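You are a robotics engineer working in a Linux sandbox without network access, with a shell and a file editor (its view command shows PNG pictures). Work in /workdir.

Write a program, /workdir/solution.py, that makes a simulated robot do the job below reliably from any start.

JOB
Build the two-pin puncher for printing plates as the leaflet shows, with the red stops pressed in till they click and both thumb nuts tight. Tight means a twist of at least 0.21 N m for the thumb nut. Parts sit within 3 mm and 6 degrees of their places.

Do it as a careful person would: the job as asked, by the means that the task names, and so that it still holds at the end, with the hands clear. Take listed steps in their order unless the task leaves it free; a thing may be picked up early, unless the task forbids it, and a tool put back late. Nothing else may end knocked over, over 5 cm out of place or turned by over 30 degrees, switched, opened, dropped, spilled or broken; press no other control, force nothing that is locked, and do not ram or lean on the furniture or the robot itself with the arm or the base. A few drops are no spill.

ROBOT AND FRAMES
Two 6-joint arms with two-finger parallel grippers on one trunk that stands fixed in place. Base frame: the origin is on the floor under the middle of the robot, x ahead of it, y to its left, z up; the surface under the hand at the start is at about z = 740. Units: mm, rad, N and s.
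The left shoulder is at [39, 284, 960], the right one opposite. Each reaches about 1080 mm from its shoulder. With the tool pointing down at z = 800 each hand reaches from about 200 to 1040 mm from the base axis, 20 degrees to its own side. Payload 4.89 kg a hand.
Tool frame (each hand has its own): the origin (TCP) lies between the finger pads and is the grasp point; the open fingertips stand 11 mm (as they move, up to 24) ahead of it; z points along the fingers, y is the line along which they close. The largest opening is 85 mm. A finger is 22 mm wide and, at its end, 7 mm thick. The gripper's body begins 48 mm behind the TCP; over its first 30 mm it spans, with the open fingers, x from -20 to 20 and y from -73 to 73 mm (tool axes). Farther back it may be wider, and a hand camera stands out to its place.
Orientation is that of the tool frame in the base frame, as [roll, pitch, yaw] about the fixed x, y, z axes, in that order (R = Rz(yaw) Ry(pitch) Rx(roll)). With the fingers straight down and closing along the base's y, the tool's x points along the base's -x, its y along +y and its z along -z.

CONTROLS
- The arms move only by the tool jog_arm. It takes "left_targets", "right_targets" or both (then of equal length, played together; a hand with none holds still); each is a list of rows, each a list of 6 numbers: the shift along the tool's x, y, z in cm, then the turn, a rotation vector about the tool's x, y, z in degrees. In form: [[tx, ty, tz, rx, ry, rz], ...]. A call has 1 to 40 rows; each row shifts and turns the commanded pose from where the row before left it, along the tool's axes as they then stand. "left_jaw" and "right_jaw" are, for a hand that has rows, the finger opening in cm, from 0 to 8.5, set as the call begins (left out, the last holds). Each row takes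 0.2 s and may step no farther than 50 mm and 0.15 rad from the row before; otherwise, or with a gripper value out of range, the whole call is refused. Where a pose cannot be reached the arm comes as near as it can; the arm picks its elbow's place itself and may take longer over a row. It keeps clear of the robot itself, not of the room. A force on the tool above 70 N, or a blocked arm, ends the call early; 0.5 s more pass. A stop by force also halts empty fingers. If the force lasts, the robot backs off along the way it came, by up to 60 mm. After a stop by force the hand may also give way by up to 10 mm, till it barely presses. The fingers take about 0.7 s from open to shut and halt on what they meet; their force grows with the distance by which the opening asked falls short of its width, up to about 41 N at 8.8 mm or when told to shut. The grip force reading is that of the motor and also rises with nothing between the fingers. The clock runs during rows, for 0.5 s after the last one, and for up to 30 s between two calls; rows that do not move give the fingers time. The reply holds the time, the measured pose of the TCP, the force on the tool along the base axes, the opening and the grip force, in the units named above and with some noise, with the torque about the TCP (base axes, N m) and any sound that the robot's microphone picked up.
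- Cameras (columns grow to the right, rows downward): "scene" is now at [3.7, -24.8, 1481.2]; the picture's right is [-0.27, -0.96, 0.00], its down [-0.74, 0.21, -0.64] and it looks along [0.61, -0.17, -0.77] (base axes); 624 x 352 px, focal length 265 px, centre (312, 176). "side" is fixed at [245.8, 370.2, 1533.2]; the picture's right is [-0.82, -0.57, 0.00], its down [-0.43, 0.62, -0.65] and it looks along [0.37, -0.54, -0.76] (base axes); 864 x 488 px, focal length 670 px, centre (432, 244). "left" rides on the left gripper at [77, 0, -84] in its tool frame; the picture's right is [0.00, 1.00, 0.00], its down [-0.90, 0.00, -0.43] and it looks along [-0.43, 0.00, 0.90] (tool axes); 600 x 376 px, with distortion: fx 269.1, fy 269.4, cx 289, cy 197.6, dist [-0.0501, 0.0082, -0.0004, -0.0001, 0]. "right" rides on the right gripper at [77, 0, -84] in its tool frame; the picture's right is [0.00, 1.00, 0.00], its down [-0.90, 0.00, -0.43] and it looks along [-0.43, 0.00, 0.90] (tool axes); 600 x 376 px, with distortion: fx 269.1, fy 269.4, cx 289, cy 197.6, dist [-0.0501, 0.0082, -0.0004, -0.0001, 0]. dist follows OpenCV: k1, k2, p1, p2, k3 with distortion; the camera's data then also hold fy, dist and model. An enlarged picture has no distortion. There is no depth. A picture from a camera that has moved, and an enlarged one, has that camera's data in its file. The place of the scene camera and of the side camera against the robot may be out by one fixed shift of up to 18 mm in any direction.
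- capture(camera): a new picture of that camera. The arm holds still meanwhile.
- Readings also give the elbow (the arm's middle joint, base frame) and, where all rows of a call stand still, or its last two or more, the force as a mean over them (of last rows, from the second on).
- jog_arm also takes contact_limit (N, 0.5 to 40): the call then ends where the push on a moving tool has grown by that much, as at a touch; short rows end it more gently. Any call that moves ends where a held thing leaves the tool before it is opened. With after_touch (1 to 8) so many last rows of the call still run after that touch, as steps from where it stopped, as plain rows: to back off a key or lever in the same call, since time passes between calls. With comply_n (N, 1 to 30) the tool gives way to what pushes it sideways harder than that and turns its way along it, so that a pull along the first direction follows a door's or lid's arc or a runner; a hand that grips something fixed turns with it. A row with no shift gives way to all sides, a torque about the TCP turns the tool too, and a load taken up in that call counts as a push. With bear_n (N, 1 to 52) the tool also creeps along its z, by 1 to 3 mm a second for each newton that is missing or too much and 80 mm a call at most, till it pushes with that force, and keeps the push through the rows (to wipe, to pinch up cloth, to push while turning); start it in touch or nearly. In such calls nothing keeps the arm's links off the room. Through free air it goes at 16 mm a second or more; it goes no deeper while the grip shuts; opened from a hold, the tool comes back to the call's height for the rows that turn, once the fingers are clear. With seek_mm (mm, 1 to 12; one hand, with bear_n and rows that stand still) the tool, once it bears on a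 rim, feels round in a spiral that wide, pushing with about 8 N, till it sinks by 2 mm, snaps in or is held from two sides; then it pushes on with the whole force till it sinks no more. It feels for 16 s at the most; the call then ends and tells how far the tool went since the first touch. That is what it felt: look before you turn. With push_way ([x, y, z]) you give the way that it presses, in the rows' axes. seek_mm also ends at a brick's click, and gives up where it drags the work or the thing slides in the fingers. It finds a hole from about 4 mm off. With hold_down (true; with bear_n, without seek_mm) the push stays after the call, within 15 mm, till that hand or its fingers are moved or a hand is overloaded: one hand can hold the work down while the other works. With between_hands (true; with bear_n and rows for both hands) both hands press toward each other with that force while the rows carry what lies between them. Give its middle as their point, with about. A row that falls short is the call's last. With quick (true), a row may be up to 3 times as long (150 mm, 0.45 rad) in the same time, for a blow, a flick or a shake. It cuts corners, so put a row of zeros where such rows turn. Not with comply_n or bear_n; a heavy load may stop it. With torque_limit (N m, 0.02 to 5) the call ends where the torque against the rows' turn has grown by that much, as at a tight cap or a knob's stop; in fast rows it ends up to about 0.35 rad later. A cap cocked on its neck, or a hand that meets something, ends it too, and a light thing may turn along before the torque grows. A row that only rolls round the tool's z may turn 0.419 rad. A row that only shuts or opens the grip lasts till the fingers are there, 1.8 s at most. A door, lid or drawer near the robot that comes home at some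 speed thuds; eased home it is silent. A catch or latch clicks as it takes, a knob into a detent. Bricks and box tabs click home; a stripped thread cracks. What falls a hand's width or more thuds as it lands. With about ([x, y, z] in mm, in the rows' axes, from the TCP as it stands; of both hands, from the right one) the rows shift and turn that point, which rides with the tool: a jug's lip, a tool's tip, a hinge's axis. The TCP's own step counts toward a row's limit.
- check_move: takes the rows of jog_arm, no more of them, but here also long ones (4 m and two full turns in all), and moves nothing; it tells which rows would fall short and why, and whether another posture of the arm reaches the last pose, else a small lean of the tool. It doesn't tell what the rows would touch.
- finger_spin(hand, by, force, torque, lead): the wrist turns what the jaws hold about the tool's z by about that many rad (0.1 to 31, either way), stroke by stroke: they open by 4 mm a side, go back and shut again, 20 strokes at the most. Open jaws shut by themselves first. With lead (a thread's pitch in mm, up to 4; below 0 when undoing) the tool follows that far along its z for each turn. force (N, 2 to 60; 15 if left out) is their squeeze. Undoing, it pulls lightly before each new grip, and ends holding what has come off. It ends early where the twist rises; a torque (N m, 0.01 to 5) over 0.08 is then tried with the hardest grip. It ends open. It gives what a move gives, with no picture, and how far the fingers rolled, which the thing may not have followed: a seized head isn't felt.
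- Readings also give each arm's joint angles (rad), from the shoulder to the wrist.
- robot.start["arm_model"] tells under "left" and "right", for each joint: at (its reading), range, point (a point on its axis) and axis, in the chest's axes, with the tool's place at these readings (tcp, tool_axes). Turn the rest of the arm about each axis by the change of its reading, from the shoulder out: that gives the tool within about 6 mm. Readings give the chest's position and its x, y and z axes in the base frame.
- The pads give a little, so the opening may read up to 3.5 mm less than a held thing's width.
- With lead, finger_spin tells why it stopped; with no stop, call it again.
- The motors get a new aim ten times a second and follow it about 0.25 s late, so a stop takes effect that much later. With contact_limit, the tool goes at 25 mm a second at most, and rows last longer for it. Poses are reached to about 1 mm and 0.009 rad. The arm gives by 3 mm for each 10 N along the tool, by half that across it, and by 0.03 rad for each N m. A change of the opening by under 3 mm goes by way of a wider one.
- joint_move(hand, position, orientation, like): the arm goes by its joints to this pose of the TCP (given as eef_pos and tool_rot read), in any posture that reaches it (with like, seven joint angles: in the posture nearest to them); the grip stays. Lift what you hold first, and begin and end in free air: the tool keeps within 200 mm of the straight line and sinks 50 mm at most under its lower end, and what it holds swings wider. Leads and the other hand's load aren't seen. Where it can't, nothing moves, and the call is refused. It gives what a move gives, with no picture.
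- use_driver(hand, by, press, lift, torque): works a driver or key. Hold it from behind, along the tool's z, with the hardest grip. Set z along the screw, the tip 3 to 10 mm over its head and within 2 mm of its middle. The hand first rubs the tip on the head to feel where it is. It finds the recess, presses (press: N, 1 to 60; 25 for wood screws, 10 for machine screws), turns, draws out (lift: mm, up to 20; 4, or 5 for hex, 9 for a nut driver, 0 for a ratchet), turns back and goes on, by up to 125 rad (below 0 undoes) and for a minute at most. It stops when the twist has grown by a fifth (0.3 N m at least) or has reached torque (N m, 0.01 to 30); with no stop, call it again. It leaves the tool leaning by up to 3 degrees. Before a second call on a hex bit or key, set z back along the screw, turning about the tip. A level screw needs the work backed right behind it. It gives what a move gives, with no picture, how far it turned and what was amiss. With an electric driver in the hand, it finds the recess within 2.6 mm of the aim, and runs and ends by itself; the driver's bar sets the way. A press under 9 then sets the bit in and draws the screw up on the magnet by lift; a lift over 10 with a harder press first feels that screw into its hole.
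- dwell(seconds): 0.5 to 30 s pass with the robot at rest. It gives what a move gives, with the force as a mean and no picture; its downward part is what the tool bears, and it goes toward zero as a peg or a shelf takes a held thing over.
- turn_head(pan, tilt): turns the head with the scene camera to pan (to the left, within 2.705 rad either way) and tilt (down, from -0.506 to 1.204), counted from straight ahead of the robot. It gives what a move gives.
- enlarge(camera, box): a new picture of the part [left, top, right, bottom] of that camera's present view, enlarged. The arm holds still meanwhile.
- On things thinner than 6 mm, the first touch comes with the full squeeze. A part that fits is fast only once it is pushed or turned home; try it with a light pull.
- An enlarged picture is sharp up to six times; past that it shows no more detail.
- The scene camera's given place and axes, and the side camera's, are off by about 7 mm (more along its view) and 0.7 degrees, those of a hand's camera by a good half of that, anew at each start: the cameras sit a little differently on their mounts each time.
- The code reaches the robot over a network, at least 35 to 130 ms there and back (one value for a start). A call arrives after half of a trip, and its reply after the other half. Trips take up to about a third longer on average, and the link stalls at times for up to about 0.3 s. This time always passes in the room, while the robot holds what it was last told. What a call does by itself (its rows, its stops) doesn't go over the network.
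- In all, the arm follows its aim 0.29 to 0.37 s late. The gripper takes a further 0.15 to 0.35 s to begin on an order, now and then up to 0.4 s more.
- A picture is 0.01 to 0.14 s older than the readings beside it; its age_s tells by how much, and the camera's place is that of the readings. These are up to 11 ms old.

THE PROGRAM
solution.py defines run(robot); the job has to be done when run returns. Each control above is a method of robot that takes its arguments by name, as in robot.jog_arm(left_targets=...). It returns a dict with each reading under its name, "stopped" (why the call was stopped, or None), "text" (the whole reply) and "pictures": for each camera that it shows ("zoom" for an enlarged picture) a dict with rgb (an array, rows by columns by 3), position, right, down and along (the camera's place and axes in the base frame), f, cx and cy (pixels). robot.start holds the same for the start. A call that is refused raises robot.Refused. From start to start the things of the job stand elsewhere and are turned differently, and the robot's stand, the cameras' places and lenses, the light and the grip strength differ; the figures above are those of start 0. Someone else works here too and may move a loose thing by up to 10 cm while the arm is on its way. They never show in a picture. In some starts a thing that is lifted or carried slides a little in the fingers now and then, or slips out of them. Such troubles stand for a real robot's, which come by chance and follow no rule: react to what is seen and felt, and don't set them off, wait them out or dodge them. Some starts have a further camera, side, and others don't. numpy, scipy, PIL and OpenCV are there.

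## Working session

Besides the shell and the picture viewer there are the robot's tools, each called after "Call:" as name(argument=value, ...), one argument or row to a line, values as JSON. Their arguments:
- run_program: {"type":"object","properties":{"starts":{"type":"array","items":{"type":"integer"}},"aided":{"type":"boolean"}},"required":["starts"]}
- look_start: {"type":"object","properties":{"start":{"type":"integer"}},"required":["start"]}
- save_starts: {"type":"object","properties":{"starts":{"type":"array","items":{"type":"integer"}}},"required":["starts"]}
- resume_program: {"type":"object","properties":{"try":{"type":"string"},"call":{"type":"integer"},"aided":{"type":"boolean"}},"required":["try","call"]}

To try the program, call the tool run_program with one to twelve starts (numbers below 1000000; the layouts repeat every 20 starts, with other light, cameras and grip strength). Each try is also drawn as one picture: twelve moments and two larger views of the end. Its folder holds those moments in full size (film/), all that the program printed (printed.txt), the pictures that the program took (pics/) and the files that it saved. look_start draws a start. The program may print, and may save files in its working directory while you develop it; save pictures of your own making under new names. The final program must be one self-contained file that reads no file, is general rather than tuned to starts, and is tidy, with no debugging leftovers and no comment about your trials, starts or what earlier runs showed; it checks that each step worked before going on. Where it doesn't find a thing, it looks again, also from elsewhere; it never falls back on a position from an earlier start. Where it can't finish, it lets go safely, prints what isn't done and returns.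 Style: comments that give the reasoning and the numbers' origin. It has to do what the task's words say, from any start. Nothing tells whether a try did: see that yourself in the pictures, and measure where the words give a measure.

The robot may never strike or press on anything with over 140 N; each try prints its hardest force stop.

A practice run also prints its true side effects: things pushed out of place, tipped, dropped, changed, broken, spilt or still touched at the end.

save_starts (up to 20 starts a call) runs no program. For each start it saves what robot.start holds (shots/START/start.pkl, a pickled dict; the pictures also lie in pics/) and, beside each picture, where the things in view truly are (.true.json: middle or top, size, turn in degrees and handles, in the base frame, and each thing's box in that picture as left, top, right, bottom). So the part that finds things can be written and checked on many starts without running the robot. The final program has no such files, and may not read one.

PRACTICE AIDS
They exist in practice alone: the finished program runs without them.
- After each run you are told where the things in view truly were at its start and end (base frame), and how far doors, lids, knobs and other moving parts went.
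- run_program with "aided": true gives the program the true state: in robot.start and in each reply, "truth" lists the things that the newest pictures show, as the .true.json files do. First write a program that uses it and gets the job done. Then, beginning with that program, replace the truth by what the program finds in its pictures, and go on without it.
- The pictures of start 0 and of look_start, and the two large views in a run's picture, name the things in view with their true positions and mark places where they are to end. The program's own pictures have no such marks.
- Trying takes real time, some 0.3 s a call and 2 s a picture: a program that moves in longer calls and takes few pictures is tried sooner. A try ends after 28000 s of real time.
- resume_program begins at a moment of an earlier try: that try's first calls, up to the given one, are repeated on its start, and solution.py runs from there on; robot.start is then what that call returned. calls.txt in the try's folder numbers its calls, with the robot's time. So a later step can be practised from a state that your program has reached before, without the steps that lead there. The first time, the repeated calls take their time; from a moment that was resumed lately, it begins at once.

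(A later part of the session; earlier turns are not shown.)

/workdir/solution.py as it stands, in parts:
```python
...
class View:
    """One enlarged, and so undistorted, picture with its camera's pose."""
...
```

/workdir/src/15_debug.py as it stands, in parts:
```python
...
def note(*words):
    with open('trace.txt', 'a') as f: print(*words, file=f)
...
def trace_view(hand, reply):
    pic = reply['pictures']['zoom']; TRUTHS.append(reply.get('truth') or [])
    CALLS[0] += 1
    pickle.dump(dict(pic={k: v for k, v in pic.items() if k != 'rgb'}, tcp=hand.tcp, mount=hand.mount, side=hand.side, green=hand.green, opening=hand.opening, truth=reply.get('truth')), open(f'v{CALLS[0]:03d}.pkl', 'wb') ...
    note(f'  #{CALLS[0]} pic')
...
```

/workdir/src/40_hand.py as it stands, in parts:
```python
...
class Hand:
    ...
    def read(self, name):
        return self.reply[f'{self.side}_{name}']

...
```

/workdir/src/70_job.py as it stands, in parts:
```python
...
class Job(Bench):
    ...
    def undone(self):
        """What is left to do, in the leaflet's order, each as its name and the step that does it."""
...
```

```bash
cd /workdir && sed -n 1280,1640p solution.py
```

```text
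            path = [shifted(T, max(0, self.HIGH - T[2, 3]) * EZ) for T in (hand.aim, goal)]
        path = path or self.best_route(hand, goal, opening)
        if path is None:
            raise Trouble(f'the {hand.side} hand has no way to {np.round(goal[:3, 3])}')
        if (opening or 0) > hand.opening + 5 and path[0][2, 3] > hand.aim[2, 3] + 1:
            hand.go(path[0])  # out from between things, before the fingers spread
        hand.go(*path, goal, step=25 if hand.load else 45, jaw=opening)

    def vantage(self, hand, point, turn=0.0, lean=0.0, offset=(0, -50, 280)):
        """Go where the camera has the point at `offset` in its own axes; false if it can't.

        What is out of reach or blocked gives way to a leaning look: outward at a
        far point, back at one that is close to the shoulder.
        """
        self.use(hand)
        eased = 0.5 if norm((point - hand.shoulder)[:2]) > 500 else -0.6
        for ease in np.linspace(0, 1, 5):
            yaw = hand.heading(hand_down(point)) + (turn + self.askew) * (1 - ease)
            T = hand_down(point, yaw, lean + (eased - lean) * ease)
            T = shifted(T, point - apply(T @ hand.mount, offset))
            if (hand.spare_reach(T) > 15 and flat_distance(T, self.other(hand).aim) > 300
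                    and not crowding(outreach(hand, T, 85), self.room, self.solids(), 20)
                    and (path := self.best_route(hand, T, 85))):
                self.travel(hand, T, 85, path)
                return True
        return False

    def nearest_hands(self, point):
        return sorted(self.hands, key=lambda hand: norm(point - hand.shoulder) - 1e3 * hand.calibrated)

    def base_hand(self):
        return self.nearest_hands(self.base[:3, 3])[0]

    def two_views(self, point, radius):
        """Close pictures of a spot from the left and from the right, some 45 degrees apart."""
        far = np.clip(180 + radius, 215, 300)
        for hand in self.nearest_hands(point):
            looks = ((-0.9, -0.2, (-35, -10, far)), (0.9, 0, (40, 0, far)))
            views = [hand.look(point, radius + 40) for look in looks if self.vantage(hand, point, *look)]
            if len(views) == 2:
                return views
        return None

    # Finding the base

    def survey(self):
        """Pictures of the whole table from above, each spot in two or more of them."""
        if self.others is None:
            self.aside = 150 * self.askew
        for hand, rows in zip(self.hands, ((500, 250, 0), (-500, -250))):
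            self.use(hand)
            hand.survey = []
            for i, y in enumerate(rows):
                for x in (350, 520, 690, 860)[::(1, -1)[i % 2]]:
                    # Leaning the camera forward makes up for what the arm can't reach.
                    tried = (hand_down((x - 300 * lean, y + self.aside, self.HIGH), 0, lean)
                             for lean in np.arange(0, 1, 0.05))
                    goal = next(T for T in tried if hand.spare_reach(T) > 15)
                    hand.go(goal, jaw=85) if hand.survey else self.travel(hand, goal, 85)
                    # The part of the picture that looks nearly straight down, twice enlarged.
                    hand.survey.append(hand.enlarge(np.tile(hand.middle, 2) + (-150, -158, 150, 30)))

    def views(self):
        return [view for hand in self.hands for view in hand.survey]

    def map_room(self):
        self.room = Room(self.views(), self.solids())

    def find_base(self):
        found = sweep(self.views(), BASE, AREA)
        if not found:
            raise Trouble('the base is not to be seen')
        self.base = found[0]

    def calibrate_cameras(self):
        """Learn each hand camera's place from views of the bare base, the nearer arm first."""
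        middle, known = apply(self.base, (0, 0, 20)), False
        for hand in self.nearest_hands(middle):
            # Yaws and leans far apart, and the base in different parts of the picture.
            looks = ((0, -0.3, (0, 0, 300)), (-1.5, 0, (60, 0, 280)), (0.4, 0.25, (-70, 0, 300)),
                     (1.5, 0, (50, -30, 270)), (1.3, -0.3, (-60, 0, 330)))
            views = [hand.look(apply(self.base, BASE.shape.corners))
                     for look in looks if self.vantage(hand, middle, *look)]
            if len(views) < 3:
                continue
            mount, base, miss = calibrate(views, hand.mount, body_of(BASE), self.base, known)
            if not miss < 0.5:
                raise Trouble(f"the {hand.side} camera's views of the base disagree by {miss:.1f} mm")
            hand.mount, hand.calibrated, self.base, known = mount, True, base, True
            for view in hand.survey:
                view.place(mount)

    def follow_base(self, hand):
        """The base lies loose: look where it was, then up to 10 cm away and turned, then where it seems to be."""
        T, near, far = self.base, (5, [0]), (110, np.radians(range(-45, 46, 3)))
        for search, turns in (near, far, near, far, near):
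            if search == 5 and not self.vantage(hand, apply(T, (0, 0, 20))):
                break
            view = hand.look(apply(T, BASE.shape.corners), 8 + search)
            T, share = max((fit(view, self.body(), T @ upright((0, 0, 0), turn), ON_TABLE, search) for turn in turns),
                           key=lambda found: found[1])
            moved = norm(apply(T, NUT.seats) - apply(self.base, NUT.seats)).max()
            if search == 5 and share > 0.5:
                if moved > 1.2:  # less than that is the one picture's own error
                    self.base = T
                return
        raise Trouble('the base is not where it was')

    # Checking what is built

    def offset_of(self, part, views):
        """How far a mounted part is seen from where it should be; infinite if it isn't seen there."""
        seat, cover = shifted(self.base @ part.pose, part.proud * EZ), self.solids(part)
        T, share = fit_edges(views, lambda view, S: view.edges(body_of(part.kind), S, cover),
                             seat, SLIDE, 4 if len(views) == 1 else 0, 2)
        return (T - seat)[:3, 3] if share > 0.5 else np.full(3, np.inf)

    def confirm(self, part):
        """Look at a mounted part from two sides, and strike it off if it isn't in its seat."""
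        shape = part.kind.shape
        views = self.two_views(apply(self.base @ part.pose, shape.waist), shape.radius)
        if views and norm(self.offset_of(part, views)) > 3:
            self.built.remove(part)
        return part in self.built

    def check_built(self):
        """A knock may have thrown out any part that is neither fastened nor under another."""
        for part in list(self.built):
            core = apply(self.base @ part.pose, part.kind.shape.core)
            covered = any(shape.hides(apply(inv(T), core), apply(inv(T), 1e5 * EZ)).any()
                          for shape, T in self.solids(part))
            if not covered and (part.proud or part.kind not in (STOP, NUT)):
                self.confirm(part)

    # Finding the loose parts

    def find_standing(self):
        """Find the parts that stand as at the start; after a mishap only those that haven't moved count."""
        before, self.loose = self.loose, []
        for kind in SEARCH_ORDER:
            for T in sweep(self.views(), kind, AREA, self.solids()) if self.wanted(kind) else []:
                same = any(part.kind is kind and norm((part.pose - T)[:3, 3]) < 4 and tilt_of(part.pose) < 0.1
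                           for part in before)
                if self.missing(kind) and (same or self.others is None):
                    self.loose.append(Part(kind, T))
        stops = [part.pose[:3, 3] for part in self.loose if part.kind is STOP]
        if self.block is None and len(stops) == 2:
            T = upright((*np.mean(stops, 0)[:2], TABLE), np.arctan2(*(stops[0] - stops[1])[1::-1]))
            self.block = best_of(self.views(), BLOCK, [T @ pose(x * EX) for x in (0, -40, 40)])
        self.map_room()
        self.others = self.others or self.room.large_things()

    def find_stray(self, kind, near):
        """Look closely at the likeliest spots for a part that has fallen or been moved."""
        standing = [apply(T, kind.shape.waist) for T in sweep(self.views(), kind, AREA, self.solids())]
        fallen = strays(self.views(), kind, self.solids(), self.others)
        fallen.sort(key=lambda spot: norm(spot[:2] - near[:2]) / 1e3 - spot[3])
        # It may also have dropped straight into a seat, where it would hardly show.
        seated = apply(self.base, self.free_seats(kind)) + kind.shape.waist
        spots = []
        for spot in [*standing[:2], *(spot[:3] for spot in fallen[:4]), *seated]:
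            if all(norm(spot[:2] - other[:2]) > 10 for other in spots):
                spots.append(spot)
        return any(self.examine(kind, spot) for spot in spots)

    def examine(self, kind, spot):
        """Book a part of this kind as it lies near a spot; false if there is none."""
        solids, radius = self.solids(), kind.shape.radius
        views = self.two_views(spot, radius + 20)
        # It lies on the table or on something that stands within its own reach.
        top = max([kind.foot] + [shape.highest(T) for shape, T in solids
                                 if shape.distance(apply(inv(T), [(*spot[:2], T[2, 3] + 5)]))[0] < radius + 20])
        T = views and posture(views, kind, spot, np.arange(TABLE, min(top, TABLE + 85) + 6, 10), solids)
        if T is None:
            return False
        for seat in self.free_seats(kind):
            off = inv(self.base @ pose(seat)) @ T
            square = not kind.shape.boxes or min(abs(wrap(yaw_of(off) - turn)) for turn in kind.turns) < 0.04
            if square and tilt_of(off) < 0.1 and norm(off[:2, 3]) < 2 and abs(off[2, 3]) < kind.proud + 2.5:
                self.built.append(Part(kind, pose(seat), max(off[2, 3], 0.1) if kind.proud else 0))
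                return True
        self.loose.append(Part(kind, T))
        return True

    def free_seats(self, kind):
        return [seat for seat in kind.seats if not any(np.allclose(seat, part.pose[:3, 3]) for part in self.built)]

    def find_strays(self, near):
        for kind in SEARCH_ORDER:
            while self.missing(kind) and self.find_stray(kind, near):
                self.map_room()

    def take_stock(self, near):
        """Find out where everything is, at the start or after a mishap `near` a point."""
        self.survey()
        if self.others is None:
            self.find_base()
            self.map_room()
            self.calibrate_cameras()
        else:
            self.map_room()
            self.follow_base(self.base_hand())
        self.find_standing()
        # The fallen parts come first, as one of them may hide a mounted one.
        self.find_strays(near)
        count = len(self.built)
        self.check_built()
        if len(self.built) < count:
            self.find_strays(near)


# ------------------------------------------------------- ways to hold a part


class Way(NamedTuple):
    """A way to take a part, and what is then done with it."""
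    cost: float
    holds: list         # poses of the tool in the part's frame, any of which will do
    width: float
    lean: float = None  # the hand's as it puts the part on the table; None if it goes to its seat
    dragged: bool = False


LEVEL = np.pi / 2  # the lean of a hand that passes a part to the other one


def hold_at(point, yaw, lean, width, beyond=0.0):
    """The tool's pose with the fingertips so far beyond a point."""
    return hand_down(point, yaw, lean) @ pose((beyond - tip_lead(width)) * EZ)


def off_floor(kind, T, hold, width, by):
    """The hold moved up till the fingertips' corners are `by` mm over what the part at T rests on."""
    short = kind.shape.lowest(T) + by - tip_height(T @ hold, width)
    return inv(T) @ shifted(T @ hold, max(short, 0) * EZ)


def standing_hold(kind, yaw, lean=0.0):
    return off_floor(kind, np.eye(4), hold_at((0, 0, 0), yaw, lean, kind.width), kind.width, kind.tips)


def upright_ways(kind, T):
    """Ways to take a part as it stands; the plate also off its middle, in case something stands beside it."""
    asides = (0, 10, -10, 20, -20) if kind is PLATE else (0,)  # at 35 mm it sags in a weak grip
    for lean, yaw, aside in itertools.product(np.radians((0, 8, 16, 24)), kind.yaws, asides):
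        holds = [off_floor(kind, T, pose(aside * EX) @ standing_hold(kind, yaw + turn, lean), kind.width, 2)
                 for turn in kind.turns]
        yield Way(200 * lean + 8 * abs(aside), holds, kind.width)
        if not aside:  # a last resort, where only the other hand reaches the seat
            yield Way(5000 + 200 * lean, holds[::3], kind.width, lean)


def low_hold(kind, T, point, width, yaw, lean, end_lean, floor):
    """With the fingertips past the point, and `floor` mm off the floor when the hand has turned to `end_lean`."""
    hold = off_floor(kind, T, inv(T) @ hold_at(point, yaw, lean, width, 8), width, 2)
    return off_floor(kind, hand_down((0, 0, 0), 0, end_lean) @ inv(hold), hold, width, floor)


def turning_ways(kind, T):
    """Ways to turn a fallen part toward upright.

    The gripper clears the table when it leans between -65 and 35 degrees, so one
    carry can turn a part by a quarter: a lying one onto its foot, one that is
    upside down onto its side.
    """
    waist, tilt, top_end = apply(T, kind.shape.waist), tilt_of(T), np.arctan2(T[1, 2], T[0, 2])
    if tilt < np.radians(100):
        # Fingertips 4 mm lower than usual leave it 2 mm short of its seat at most.
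        holds = [low_hold(kind, T, waist, kind.width, top_end, -2 * tilt / 3, tilt / 3, max(2, kind.tips - 4))]
        yield Way(0, holds, kind.width)
        if kind not in (STOP, PIN):  # these would topple on the table
            yield Way(250, holds, kind.width, tilt / 3)
    elif tilt > np.radians(160):
        # A stop's head is so small that it has to be let go 3 mm over the table.
        lean = np.radians(30)
        holds = [low_hold(kind, T, waist, kind.width, top_end + turn, lean, -2 * lean, -3) for turn in kind.turns]
        yield Way(0, holds, kind.width, -2 * lean)


def across(kind, T, aside, cost, lean, dragged=False):
    """The way to take a long part across its width, so far from its middle, from whichever face is up."""
    _, half_width, _, top = kind.shape.boxes[0]
    face = np.eye(4) if T[2, 2] > 0 else pose(top * EZ, np.pi * EX)
    holds = [face @ hold_at((aside, 0, 2.5), yaw, 0, 2 * half_width) for yaw in (0, np.pi)]
    return Way(cost, [off_floor(kind, T, hold, 2 * half_width, 2) for hold in holds], 2 * half_width, lean, dragged)


def shifting_ways(kind, T):
    """Ways to move a part to a bare spot as it lies, when the fingers have no room for more.

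    Next to a wall they have to close along it, and off the part's middle. One
    that lies askew to them is then turned square by the squeeze.
    """
    shape, top_end = kind.shape, np.arctan2(T[1, 2], T[0, 2])
    points = apply(T, np.vstack(shape.hulls))
    for angle in range(0, 180, 180 if shape.boxes else 15):
        ahead, sideways, _ = upright((0, 0, 0), top_end + np.radians(angle))[:3, :3].T
        middle, width = apply(T, shape.waist), kind.width
        if angle:
            spread = (points - middle) @ sideways
            middle, width = middle + sideways * (spread.max() + spread.min()) / 2, np.ptp(spread)
        # The fingertips come further out as they close, so allow for the least width that it may turn to.
        least = min(width, kind.width) if angle % 90 else width
        for aside in (0, 6, -6):
            holds = [low_hold(kind, T, middle + aside * ahead, least, top_end + np.radians(yaw), 0, 0, 2)
                     for yaw in (angle, angle + 180)]
            yield Way(330 + 100 * bool(angle) + 100 * bool(angle % 90) + 10 * abs(aside), holds, width, 0)


def ways_to_hold(kind, T):
    """The ways to get on with a part at T, the most direct first. The plate is taken square however it leans."""
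    standing = tilt_of(T) < np.radians(25) or kind is PLATE
    if kind.shape.boxes and tilt_of(T) > np.radians(145):
        # Upside down, it is passed to the other hand. On the plate, their fingers then clear each other by 14 mm.
        yield from (across(kind, T, aside, 0, LEVEL) for aside in ((18, -18) if kind is PLATE else (0,)))
    else:
        yield from upright_ways(kind, T) if standing else turning_ways(kind, T)
    if kind is PLATE:
        # Where it lies too close to something, it is first dragged clear by an end.
        yield from (across(kind, T, aside, 400 + abs(aside), 0, True) for aside in (45, -45, 70, -70, 95, -95))
    elif not (standing and kind is BAR):
        yield from shifting_ways(kind, T)


def either_way(kind, T):
    """The poses that a part may be taken to have: some that lie can be stood on either end."""
    return [T, kind.shape.flipped(T)] if kind in EITHER_END_UP and tilt_of(T) > np.radians(80) else [T]


# ------------------------------------------------------------------ the job


class Move(NamedTuple):
    hand: Hand
    part: Part
    start: np.ndarray  # the part's pose now
    way: Way
    hold: np.ndarray = None
    target: np.ndarray = None


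class Job(Bench):
    """Choosing, carrying and fastening the parts, and getting over mishaps."""

    def __init__(self, robot):
        super().__init__(robot)
        self.mishaps = (Trouble, robot.Refused, np.linalg.LinAlgError)
        self.tried = []   # tool poses that have failed since the last part was mounted
        self.detours = 0  # how often a part has been put on the table since then
        self.last_spot = AREA.mean(0)

    # Planning. A cost of 250 is that of a detour by way of the table, 600 that of a graze.

    def awkwardness(self, hand, T, width, solids, headroom):
        """What it costs to have the tool at T: a tight spot, a twisted wrist, a stretched arm."""
        spare = min(hand.spare_reach(T), hand.spare_reach(shifted(T, headroom * EZ)))
        slices = outreach(hand, T, width + 14)
        if spare < 10 or slices[FINGER_SLICES:, :, 2].min() < TABLE + 12:
            return np.inf
        failures = sum(norm((T - S)[:3, 3]) < 6 and norm(turn_between(T, S)) < 0.5 for S in self.tried)
        return (crowding(slices, self.room, solids, 10) + 150 * failures
```

```bash
cd /workdir && sed -n 1640,1975p solution.py
```

```text
        return (crowding(slices, self.room, solids, 10) + 150 * failures
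                + 3 * hand.twist(T) ** 2 + max(0, 80 - spare) / 6)

    def reluctance(self, hand):
        return 200 * (not hand.calibrated) + 5 * self.parked(hand)

    def bare_spots(self, hand, part):
        """Places on the table with room for a part, not far from it and from the base."""
        spots = grid(range(400, 900, 40), range(-600, 601, 40), [TABLE])
        bare = self.room.ground(self.solids(part), 0) <= TABLE
        room = self.room.distances(bare)[self.room.cells(spots)] - part.kind.shape.radius
        costs = (norm(spots - part.pose[:3, 3]) + 2 * norm(spots - self.base[:3, 3])) / 10 - np.minimum(room, 80)
        return [spots[i] for i in np.argsort(costs)
                if room[i] > 15 and hand.spare_reach(hand_down(spots[i])) > 60][:10]

    def held_out(self, hand):
        """Level and facing the other hand; on a diagonal, as straight across would lock both wrists."""
        return hand_down((500, 30, TABLE + 300), np.pi / 4, -hand.outward * LEVEL)

    def best_target(self, move):
        """The seat, or the place on the table, to which a move had best lead, and its cost."""
        hand, kind, solids = move.hand, move.part.kind, self.solids(move.part)
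        if move.way.lean == LEVEL:
            return 0, self.held_out(hand) @ inv(move.hold)
        if move.way.dragged:
            return self.best_drag(move, solids)
        if move.way.lean is None:
            targets = [self.base @ upright(seat, turn) for seat in self.free_seats(kind) for turn in kind.turns]
        else:
            targets = [kind.shape.resting(hand_down(spot, yaw, move.way.lean) @ inv(move.hold), spot)
                       for spot in self.bare_spots(hand, move.part) for yaw in np.radians(range(0, 360, 30))]

        def cost(T):
            # Judged from 4 mm up, as the fingertips end close over the floor whichever way they come.
            now = self.awkwardness(hand, shifted(T @ move.hold, 4 * EZ), move.way.width, solids, kind.rise + 40)
            if now == np.inf or not 25 < np.degrees(tilt_of(T)) < 100:
                return now
            # A part that is left lying has to be righted from there, by the hand that is nearest to the base.
            return now + min(self.awkwardness(self.base_hand(), S @ next(turning_ways(kind, S)).holds[0],
                                              kind.width, solids, 75) for S in either_way(kind, T))

        return min(((cost(T), T) for T in targets), key=lambda found: found[0], default=(np.inf, None))

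    def best_drag(self, move, solids):
        """A place a little to one side, where a long part is clear and the fingers have room at its middle."""
        shape, middle = move.part.kind.shape, shifted(move.hold, -move.hold[0, 3] * EX)
        targets = [shifted(move.start, by * unit(np.cross(EZ, move.start[:3, 0]))) for by in (20, -20, 35, -35)]
        return min(((self.awkwardness(move.hand, T @ middle, move.way.width, solids, 75)
                     + crowding(apply(T, shape.skin)[None], self.room, solids, 10), T) for T in targets),
                   key=lambda found: found[0])

    def best_hold(self, move):
        solids = self.solids(move.part)
        return min(((self.awkwardness(move.hand, move.start @ hold, move.way.width, solids, 75), hold)
                    for hold in move.way.holds), key=lambda found: found[0])

    def plan(self, kind):
        """The cheapest move for a part of this kind; only the one in the lead is worked out further."""
        parts = [part for part in self.loose if part.kind is kind]
        if not parts:
            raise Trouble(f'no loose {kind.name} is to be seen')
        # One that has fallen comes first, as it may lie in the other's way.
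        parts = [part for part in parts if abs(part.pose[2, 3] - kind.foot) > 2] or parts
        queue = [(way.cost * (1 + self.detours) + self.reluctance(hand), Move(hand, part, start, way))
                 for part in parts for start in either_way(kind, part.pose)
                 for way in ways_to_hold(kind, start) for hand in self.hands]
        while queue := sorted((entry for entry in queue if entry[0] < np.inf), key=lambda entry: entry[0]):
            cost, move = queue.pop(0)
            if move.hold is None:
                more, hold = self.best_hold(move)
                queue.append((cost + more, move._replace(hold=hold)))
            elif move.target is None:
                more, target = self.best_target(move)
                queue.append((cost + more, move._replace(target=target)))
            else:
                self.use(move.hand)
                ends = [T @ move.hold for T in (move.start, move.target)]
                blocked = [T for T in ends if not move.hand.can_go(shifted(T, 50 * EZ), shifted(T, 4 * EZ))]
                if not blocked:
                    return move
                self.tried += blocked
        raise Trouble(f'no hand reaches the {kind.name} and its place')

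    # Taking a part

    def pick(self, move):
        hand, kind, width = move.hand, move.part.kind, move.way.width
        shape, body, cover = kind.shape, body_of(kind), self.solids(move.part)
        grip = move.start @ move.hold
        # Where the hand may graze something, the guarded part of its way begins higher.
        overs = shape.highest(move.start) + 12 - tip_height(grip, width) + np.arange(0, 60, 10)
        over = min(overs, key=lambda up: crowding(outreach(hand, shifted(grip, (up - 8) * EZ), width + 14),
                                                  self.room, cover, 0))
        self.travel(hand, shifted(grip, over * EZ), width + 14)
        # This last look also shows whether someone has moved it meanwhile.
        view = hand.look(apply(move.start, shape.corners), 12)
        has_yaw = shape.boxes or 0.4 < tilt_of(move.start) < 2.7
        T, share = fit(view, body, move.start, ON_TABLE if has_yaw else SLIDE_FLAT, 8, cover)
        if share < 0.45:
            raise Trouble(f'the {kind.name} is not where it was seen')
        grip = T @ move.hold
        hand.settle(shifted(grip, (over - 8) * EZ))
        if hand.feel(grip, 4, step=2):
            if hand.tcp[2, 3] > grip[2, 3] + 3:
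                raise Trouble(f'the fingers met something at the {kind.name}')
            hand.rise(2, step=1)  # that was only the floor
        hand.set_jaw(0)
        # The pads give, so the opening reads up to 3.5 mm small. To be shifted, a part may sit anyhow.
        if not (4 if move.way.lean == 0 else width - 4) < hand.opening < width + 2:
            raise Trouble(f'the fingers shut to {hand.opening:.1f} mm on the {kind.name}')
        # While the part still rests, its height is known, and one picture fixes it well.
        view = hand.look(apply(T, shape.corners), 10)
        held, share = fit(view, body, T, ON_TABLE if shape.boxes else SLIDE_FLAT, 3, cover)
        hand.load = Load(kind, hand.opening, view, held, cover)
        self.loose.remove(move.part)
        hand.rise(12, step=4)

    def pass_over(self, move):
        """Turn the held part over by passing it to the other hand, whose move to the table is returned."""
        giver, taker, kind = move.hand, self.other(move.hand), move.part.kind
        self.travel(giver, self.held_out(giver))
        giver.load.follow(giver.look(apply(giver.tcp @ giver.load.grip, kind.shape.corners), 10))
        T = giver.tcp @ giver.load.grip
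        hold = min((pose(-move.hold[0, 3] * EX) @ standing_hold(kind, yaw) for yaw in (0, np.pi)),
                   key=lambda hold: norm(turn_between(T @ hold, self.held_out(taker))))
        move = Move(taker, move.part, T, Way(0, [hold], kind.width, 0), hold)
        cost, target = self.best_target(move)
        if cost == np.inf:
            raise Trouble(f'the table has no room for the {kind.name}')
        self.travel(taker, T @ hold @ pose(-60 * EZ), 85)
        taker.feel(T @ hold, 4, step=3)
        taker.set_jaw(0)
        if kind.width - 4 < taker.opening < kind.width + 2:
            giver.load, taker.load = None, Load(kind, taker.opening, taker.look(apply(T, kind.shape.corners)), T, [])
            taker.load.origin = target
        idle = giver if taker.load else taker
        idle.set_jaw(85)
        idle.go(idle.aim @ pose(-60 * EZ), step=10)
        self.park(idle)
        if giver.load:
            raise Trouble(f'the {taker.side} hand missed the {kind.name}')
        return move._replace(target=target)

    # Putting it down

    def lower(self, hand, target, rise, force=4):
        """Bring the held part over a pose, and slowly down from `rise`; true if it touched anything."""
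        load = hand.load
        self.travel(hand, shifted(target @ inv(load.grip), (rise + 12) * EZ))
        load.follow(hand.look(apply(hand.tcp @ load.grip, load.kind.shape.corners), 10))
        goal = target @ inv(load.grip)
        hand.settle(shifted(goal, (rise + 3) * EZ))
        hand.heard = ''
        return hand.feel(shifted(goal, -5 * EZ), force)

    def insert(self, hand, target):
        """Lower the held part into its seat, feeling round for it if it lands on the rim."""
        load, kind = hand.load, hand.load.kind

        def deep():
            # A part on the rim stays at least 4.3 mm short; a stop's click is the surer sign.
            return (hand.tcp @ load.grip)[2, 3] - target[2, 3] < kind.proud + 2.8

        for spiral in (3, 6):
            if not self.lower(hand, target, kind.rise, 8 if kind is STOP else 4) and not hand.clicked:
                break
            for _ in range(2):
                if hand.clicked if kind is STOP else deep():
                    return
                hand.seek(10, spiral)
            if deep():
                return
            hand.rise(kind.rise + 12, step=4)
        raise Trouble(f'the {kind.name} does not go into its seat')

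    def release(self, hand):
        load, hand.load = hand.load, None
        top = load.kind.shape.highest(hand.tcp @ load.grip)
        hand.set_jaw(load.width + 10)
        hand.rise(top + 8 - tip_height(hand.tcp, load.width))

    def let_go(self, hand, width):
        """After a mishap: put back what is still held, or else set it down on the spot."""
        if hand.load:
            try:
                self.lower(hand, hand.load.origin, hand.load.kind.rise)
            except self.mishaps:
                if hand.load:
                    hand.feel(shifted(hand.aim, (TABLE - hand.aim[2, 3]) * EZ), 4, step=3)
        hand.load = None
        hand.set_jaw(width + 10)
        hand.rise(45, step=10)

    def carry(self, move):
        kind = move.part.kind
        try:
            self.pick(move)
            if move.way.lean == LEVEL:
                move = self.pass_over(move)
            if move.way.lean is None:
                self.insert(move.hand, move.target)
            else:
                self.lower(move.hand, move.target, 0)
            self.release(move.hand)
        except self.mishaps as mishap:
            hand = self.other(move.hand) if self.other(move.hand).load else move.hand
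            self.tried += [T @ move.hold for T in (move.start, move.target)]
            self.loose = [part for part in self.loose if part is not move.part]
            self.last_spot = hand.tcp[:2, 3]
            self.let_go(hand, move.way.width)
            raise
        self.last_spot = move.target[:2, 3]
        if move.way.lean is None:
            proud = 0 if kind is STOP and move.hand.clicked else kind.proud
            self.book(move.hand, Part(kind, inv(self.base) @ move.target, proud))
        else:
            self.detours += 1
            if not self.examine(kind, apply(move.target, kind.shape.waist)) or self.detours > 5:
                raise Trouble(f'the {kind.name} does not come to lie as it should')

    def book(self, hand, part):
        """Count a part as mounted, if it is seen in its seat on the base as that now lies."""
        self.built.append(part)
        view = hand.look(apply(self.base @ part.pose, part.kind.shape.corners), 12)
        self.follow_base(hand)
        if norm(self.offset_of(part, [view])) > 3 and not self.confirm(part):
            raise Trouble(f'the {part.kind.name} is not in its seat')
        self.tried, self.detours = [], 0

    # Fastening

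    def stance(self, part, hold, width, stroke):
        """The hand, and its pose, for working on a mounted part in clockwise strokes of that angle."""
        solids = self.solids(part)

        def grip(turn):
            return self.base @ part.pose @ upright((0, 0, 0), turn) @ hold

        def cost(hand, turn):
            return 4 * self.reluctance(hand) + sum(self.awkwardness(hand, grip(turn - by), width, solids, 30)
                                                   for by in np.linspace(0, stroke, 6))

        hand, turn = min(itertools.product(self.hands, part.kind.turns), key=lambda way: cost(*way))
        self.use(hand)
        self.tried.append(grip(turn))
        return hand, grip(turn)

    def press(self, stop):
        """Push a stop home with the shut fingertips. With no click even at 20 N it was home already."""
        hand, touch = self.stance(stop, hold_at(STOP.shape.height * EZ, 0, 0, 0), 0, 0)
        self.travel(hand, shifted(touch, 15 * EZ), 0)
        hand.settle(shifted(touch, 5 * EZ))
        hand.heard = ''
        there = hand.feel(shifted(touch, -4 * EZ), 4) and hand.tcp[2, 3] < touch[2, 3] + 3.5
        for force in (12, 20):
            if there and not hand.clicked:
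                hand.jog(hand.STILL * 8, bear_n=force)
                hand.aim, hand.doubt = hand.tcp, 4.0
        hand.rise(20)
        if not there:
            self.built.remove(stop)
            raise Trouble('the red stop is not in its hole')
        stop.proud, self.tried = 0, []
        self.follow_base(hand)

    def tighten(self, nut):
        """Spin a nut down till the twist is safely over the 0.21 N m asked, and it is seen on the plate.

        Its 37 rad of thread take two or three calls. The pads of a weak grip slip
        just short of 0.3 N m, so the calls after those settle for a little less.
        """
        hand, grip = self.stance(nut, standing_hold(NUT, 0), NUT.width, 2.7)
        tight = False
        for torque in (0.3, 0.3, 0.3, 0.27, 0.25, 0.23, 0.23, 0.23):
            self.travel(hand, shifted(grip, 28 * EZ), NUT.width + 10)
            offset = self.offset_of(nut, [hand.look(apply(self.base @ nut.pose, NUT.shape.corners), 16)])
            if norm(offset) > 4:
                self.built.remove(nut)
                raise Trouble('the thumb nut is not on its stud')
            height = np.clip(nut.proud + offset[2], 0, 8)
            if tight and height < 1.5:
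                nut.proud, self.tried = 0, []
                return self.follow_base(hand)
            hand.settle(shifted(grip, height * EZ))
            stopped = hand.call('finger_spin', hand=hand.side, by=31, force=30, torque=torque, lead=PITCH)
            tight = 'rose to the torque' in (stopped or '')
            nut.proud = max(0.1, height - PITCH * abs(hand.reply['fingers rolled']) / (2 * np.pi))
            hand.aim, hand.doubt = hand.tcp, 1.0
            hand.rise(25)
        raise Trouble('the thumb nut does not tighten')

    # The whole

    def undone(self):
        """What is left to do, in the leaflet's order, each as its name and the step that does it."""
        for kind in LEAFLET_ORDER:
            for part in self.built:
                if part.kind is kind and part.proud:
                    yield f'fasten a {kind.name}', partial(self.tighten if kind is NUT else self.press, part)
            for _ in range(self.wanted(kind)):
                yield f'mount a {kind.name}', lambda kind=kind: self.carry(self.plan(kind))

    def work(self):
        """Work till all is done, or till six tries in a row have got no further."""
        failures, furthest = 0, 0
        while failures < 6:
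            try:
                self.take_stock(self.last_spot)
                for _, step in iter(lambda: next(self.undone(), None), None):
                    step()
                    if len(self.built) > furthest:
                        failures, furthest = 0, len(self.built)
                return
            except self.mishaps as mishap:
                print(f'Looking again: {mishap}')
                failures += 1
                self.askew = 0.5 * np.sin(2 * failures)

    def finish(self):
        for hand in self.hands:
            try:
                self.park(hand)
            except self.mishaps as mishap:
                print(f'The {hand.side} hand stays where it is: {mishap}')
        left = [name for name, _ in self.undone()]
        print('Not done: ' + ', '.join(left) if left else 'The puncher is built.')


def run(robot):
    job = Job(robot)
    job.work()
    job.finish()
```

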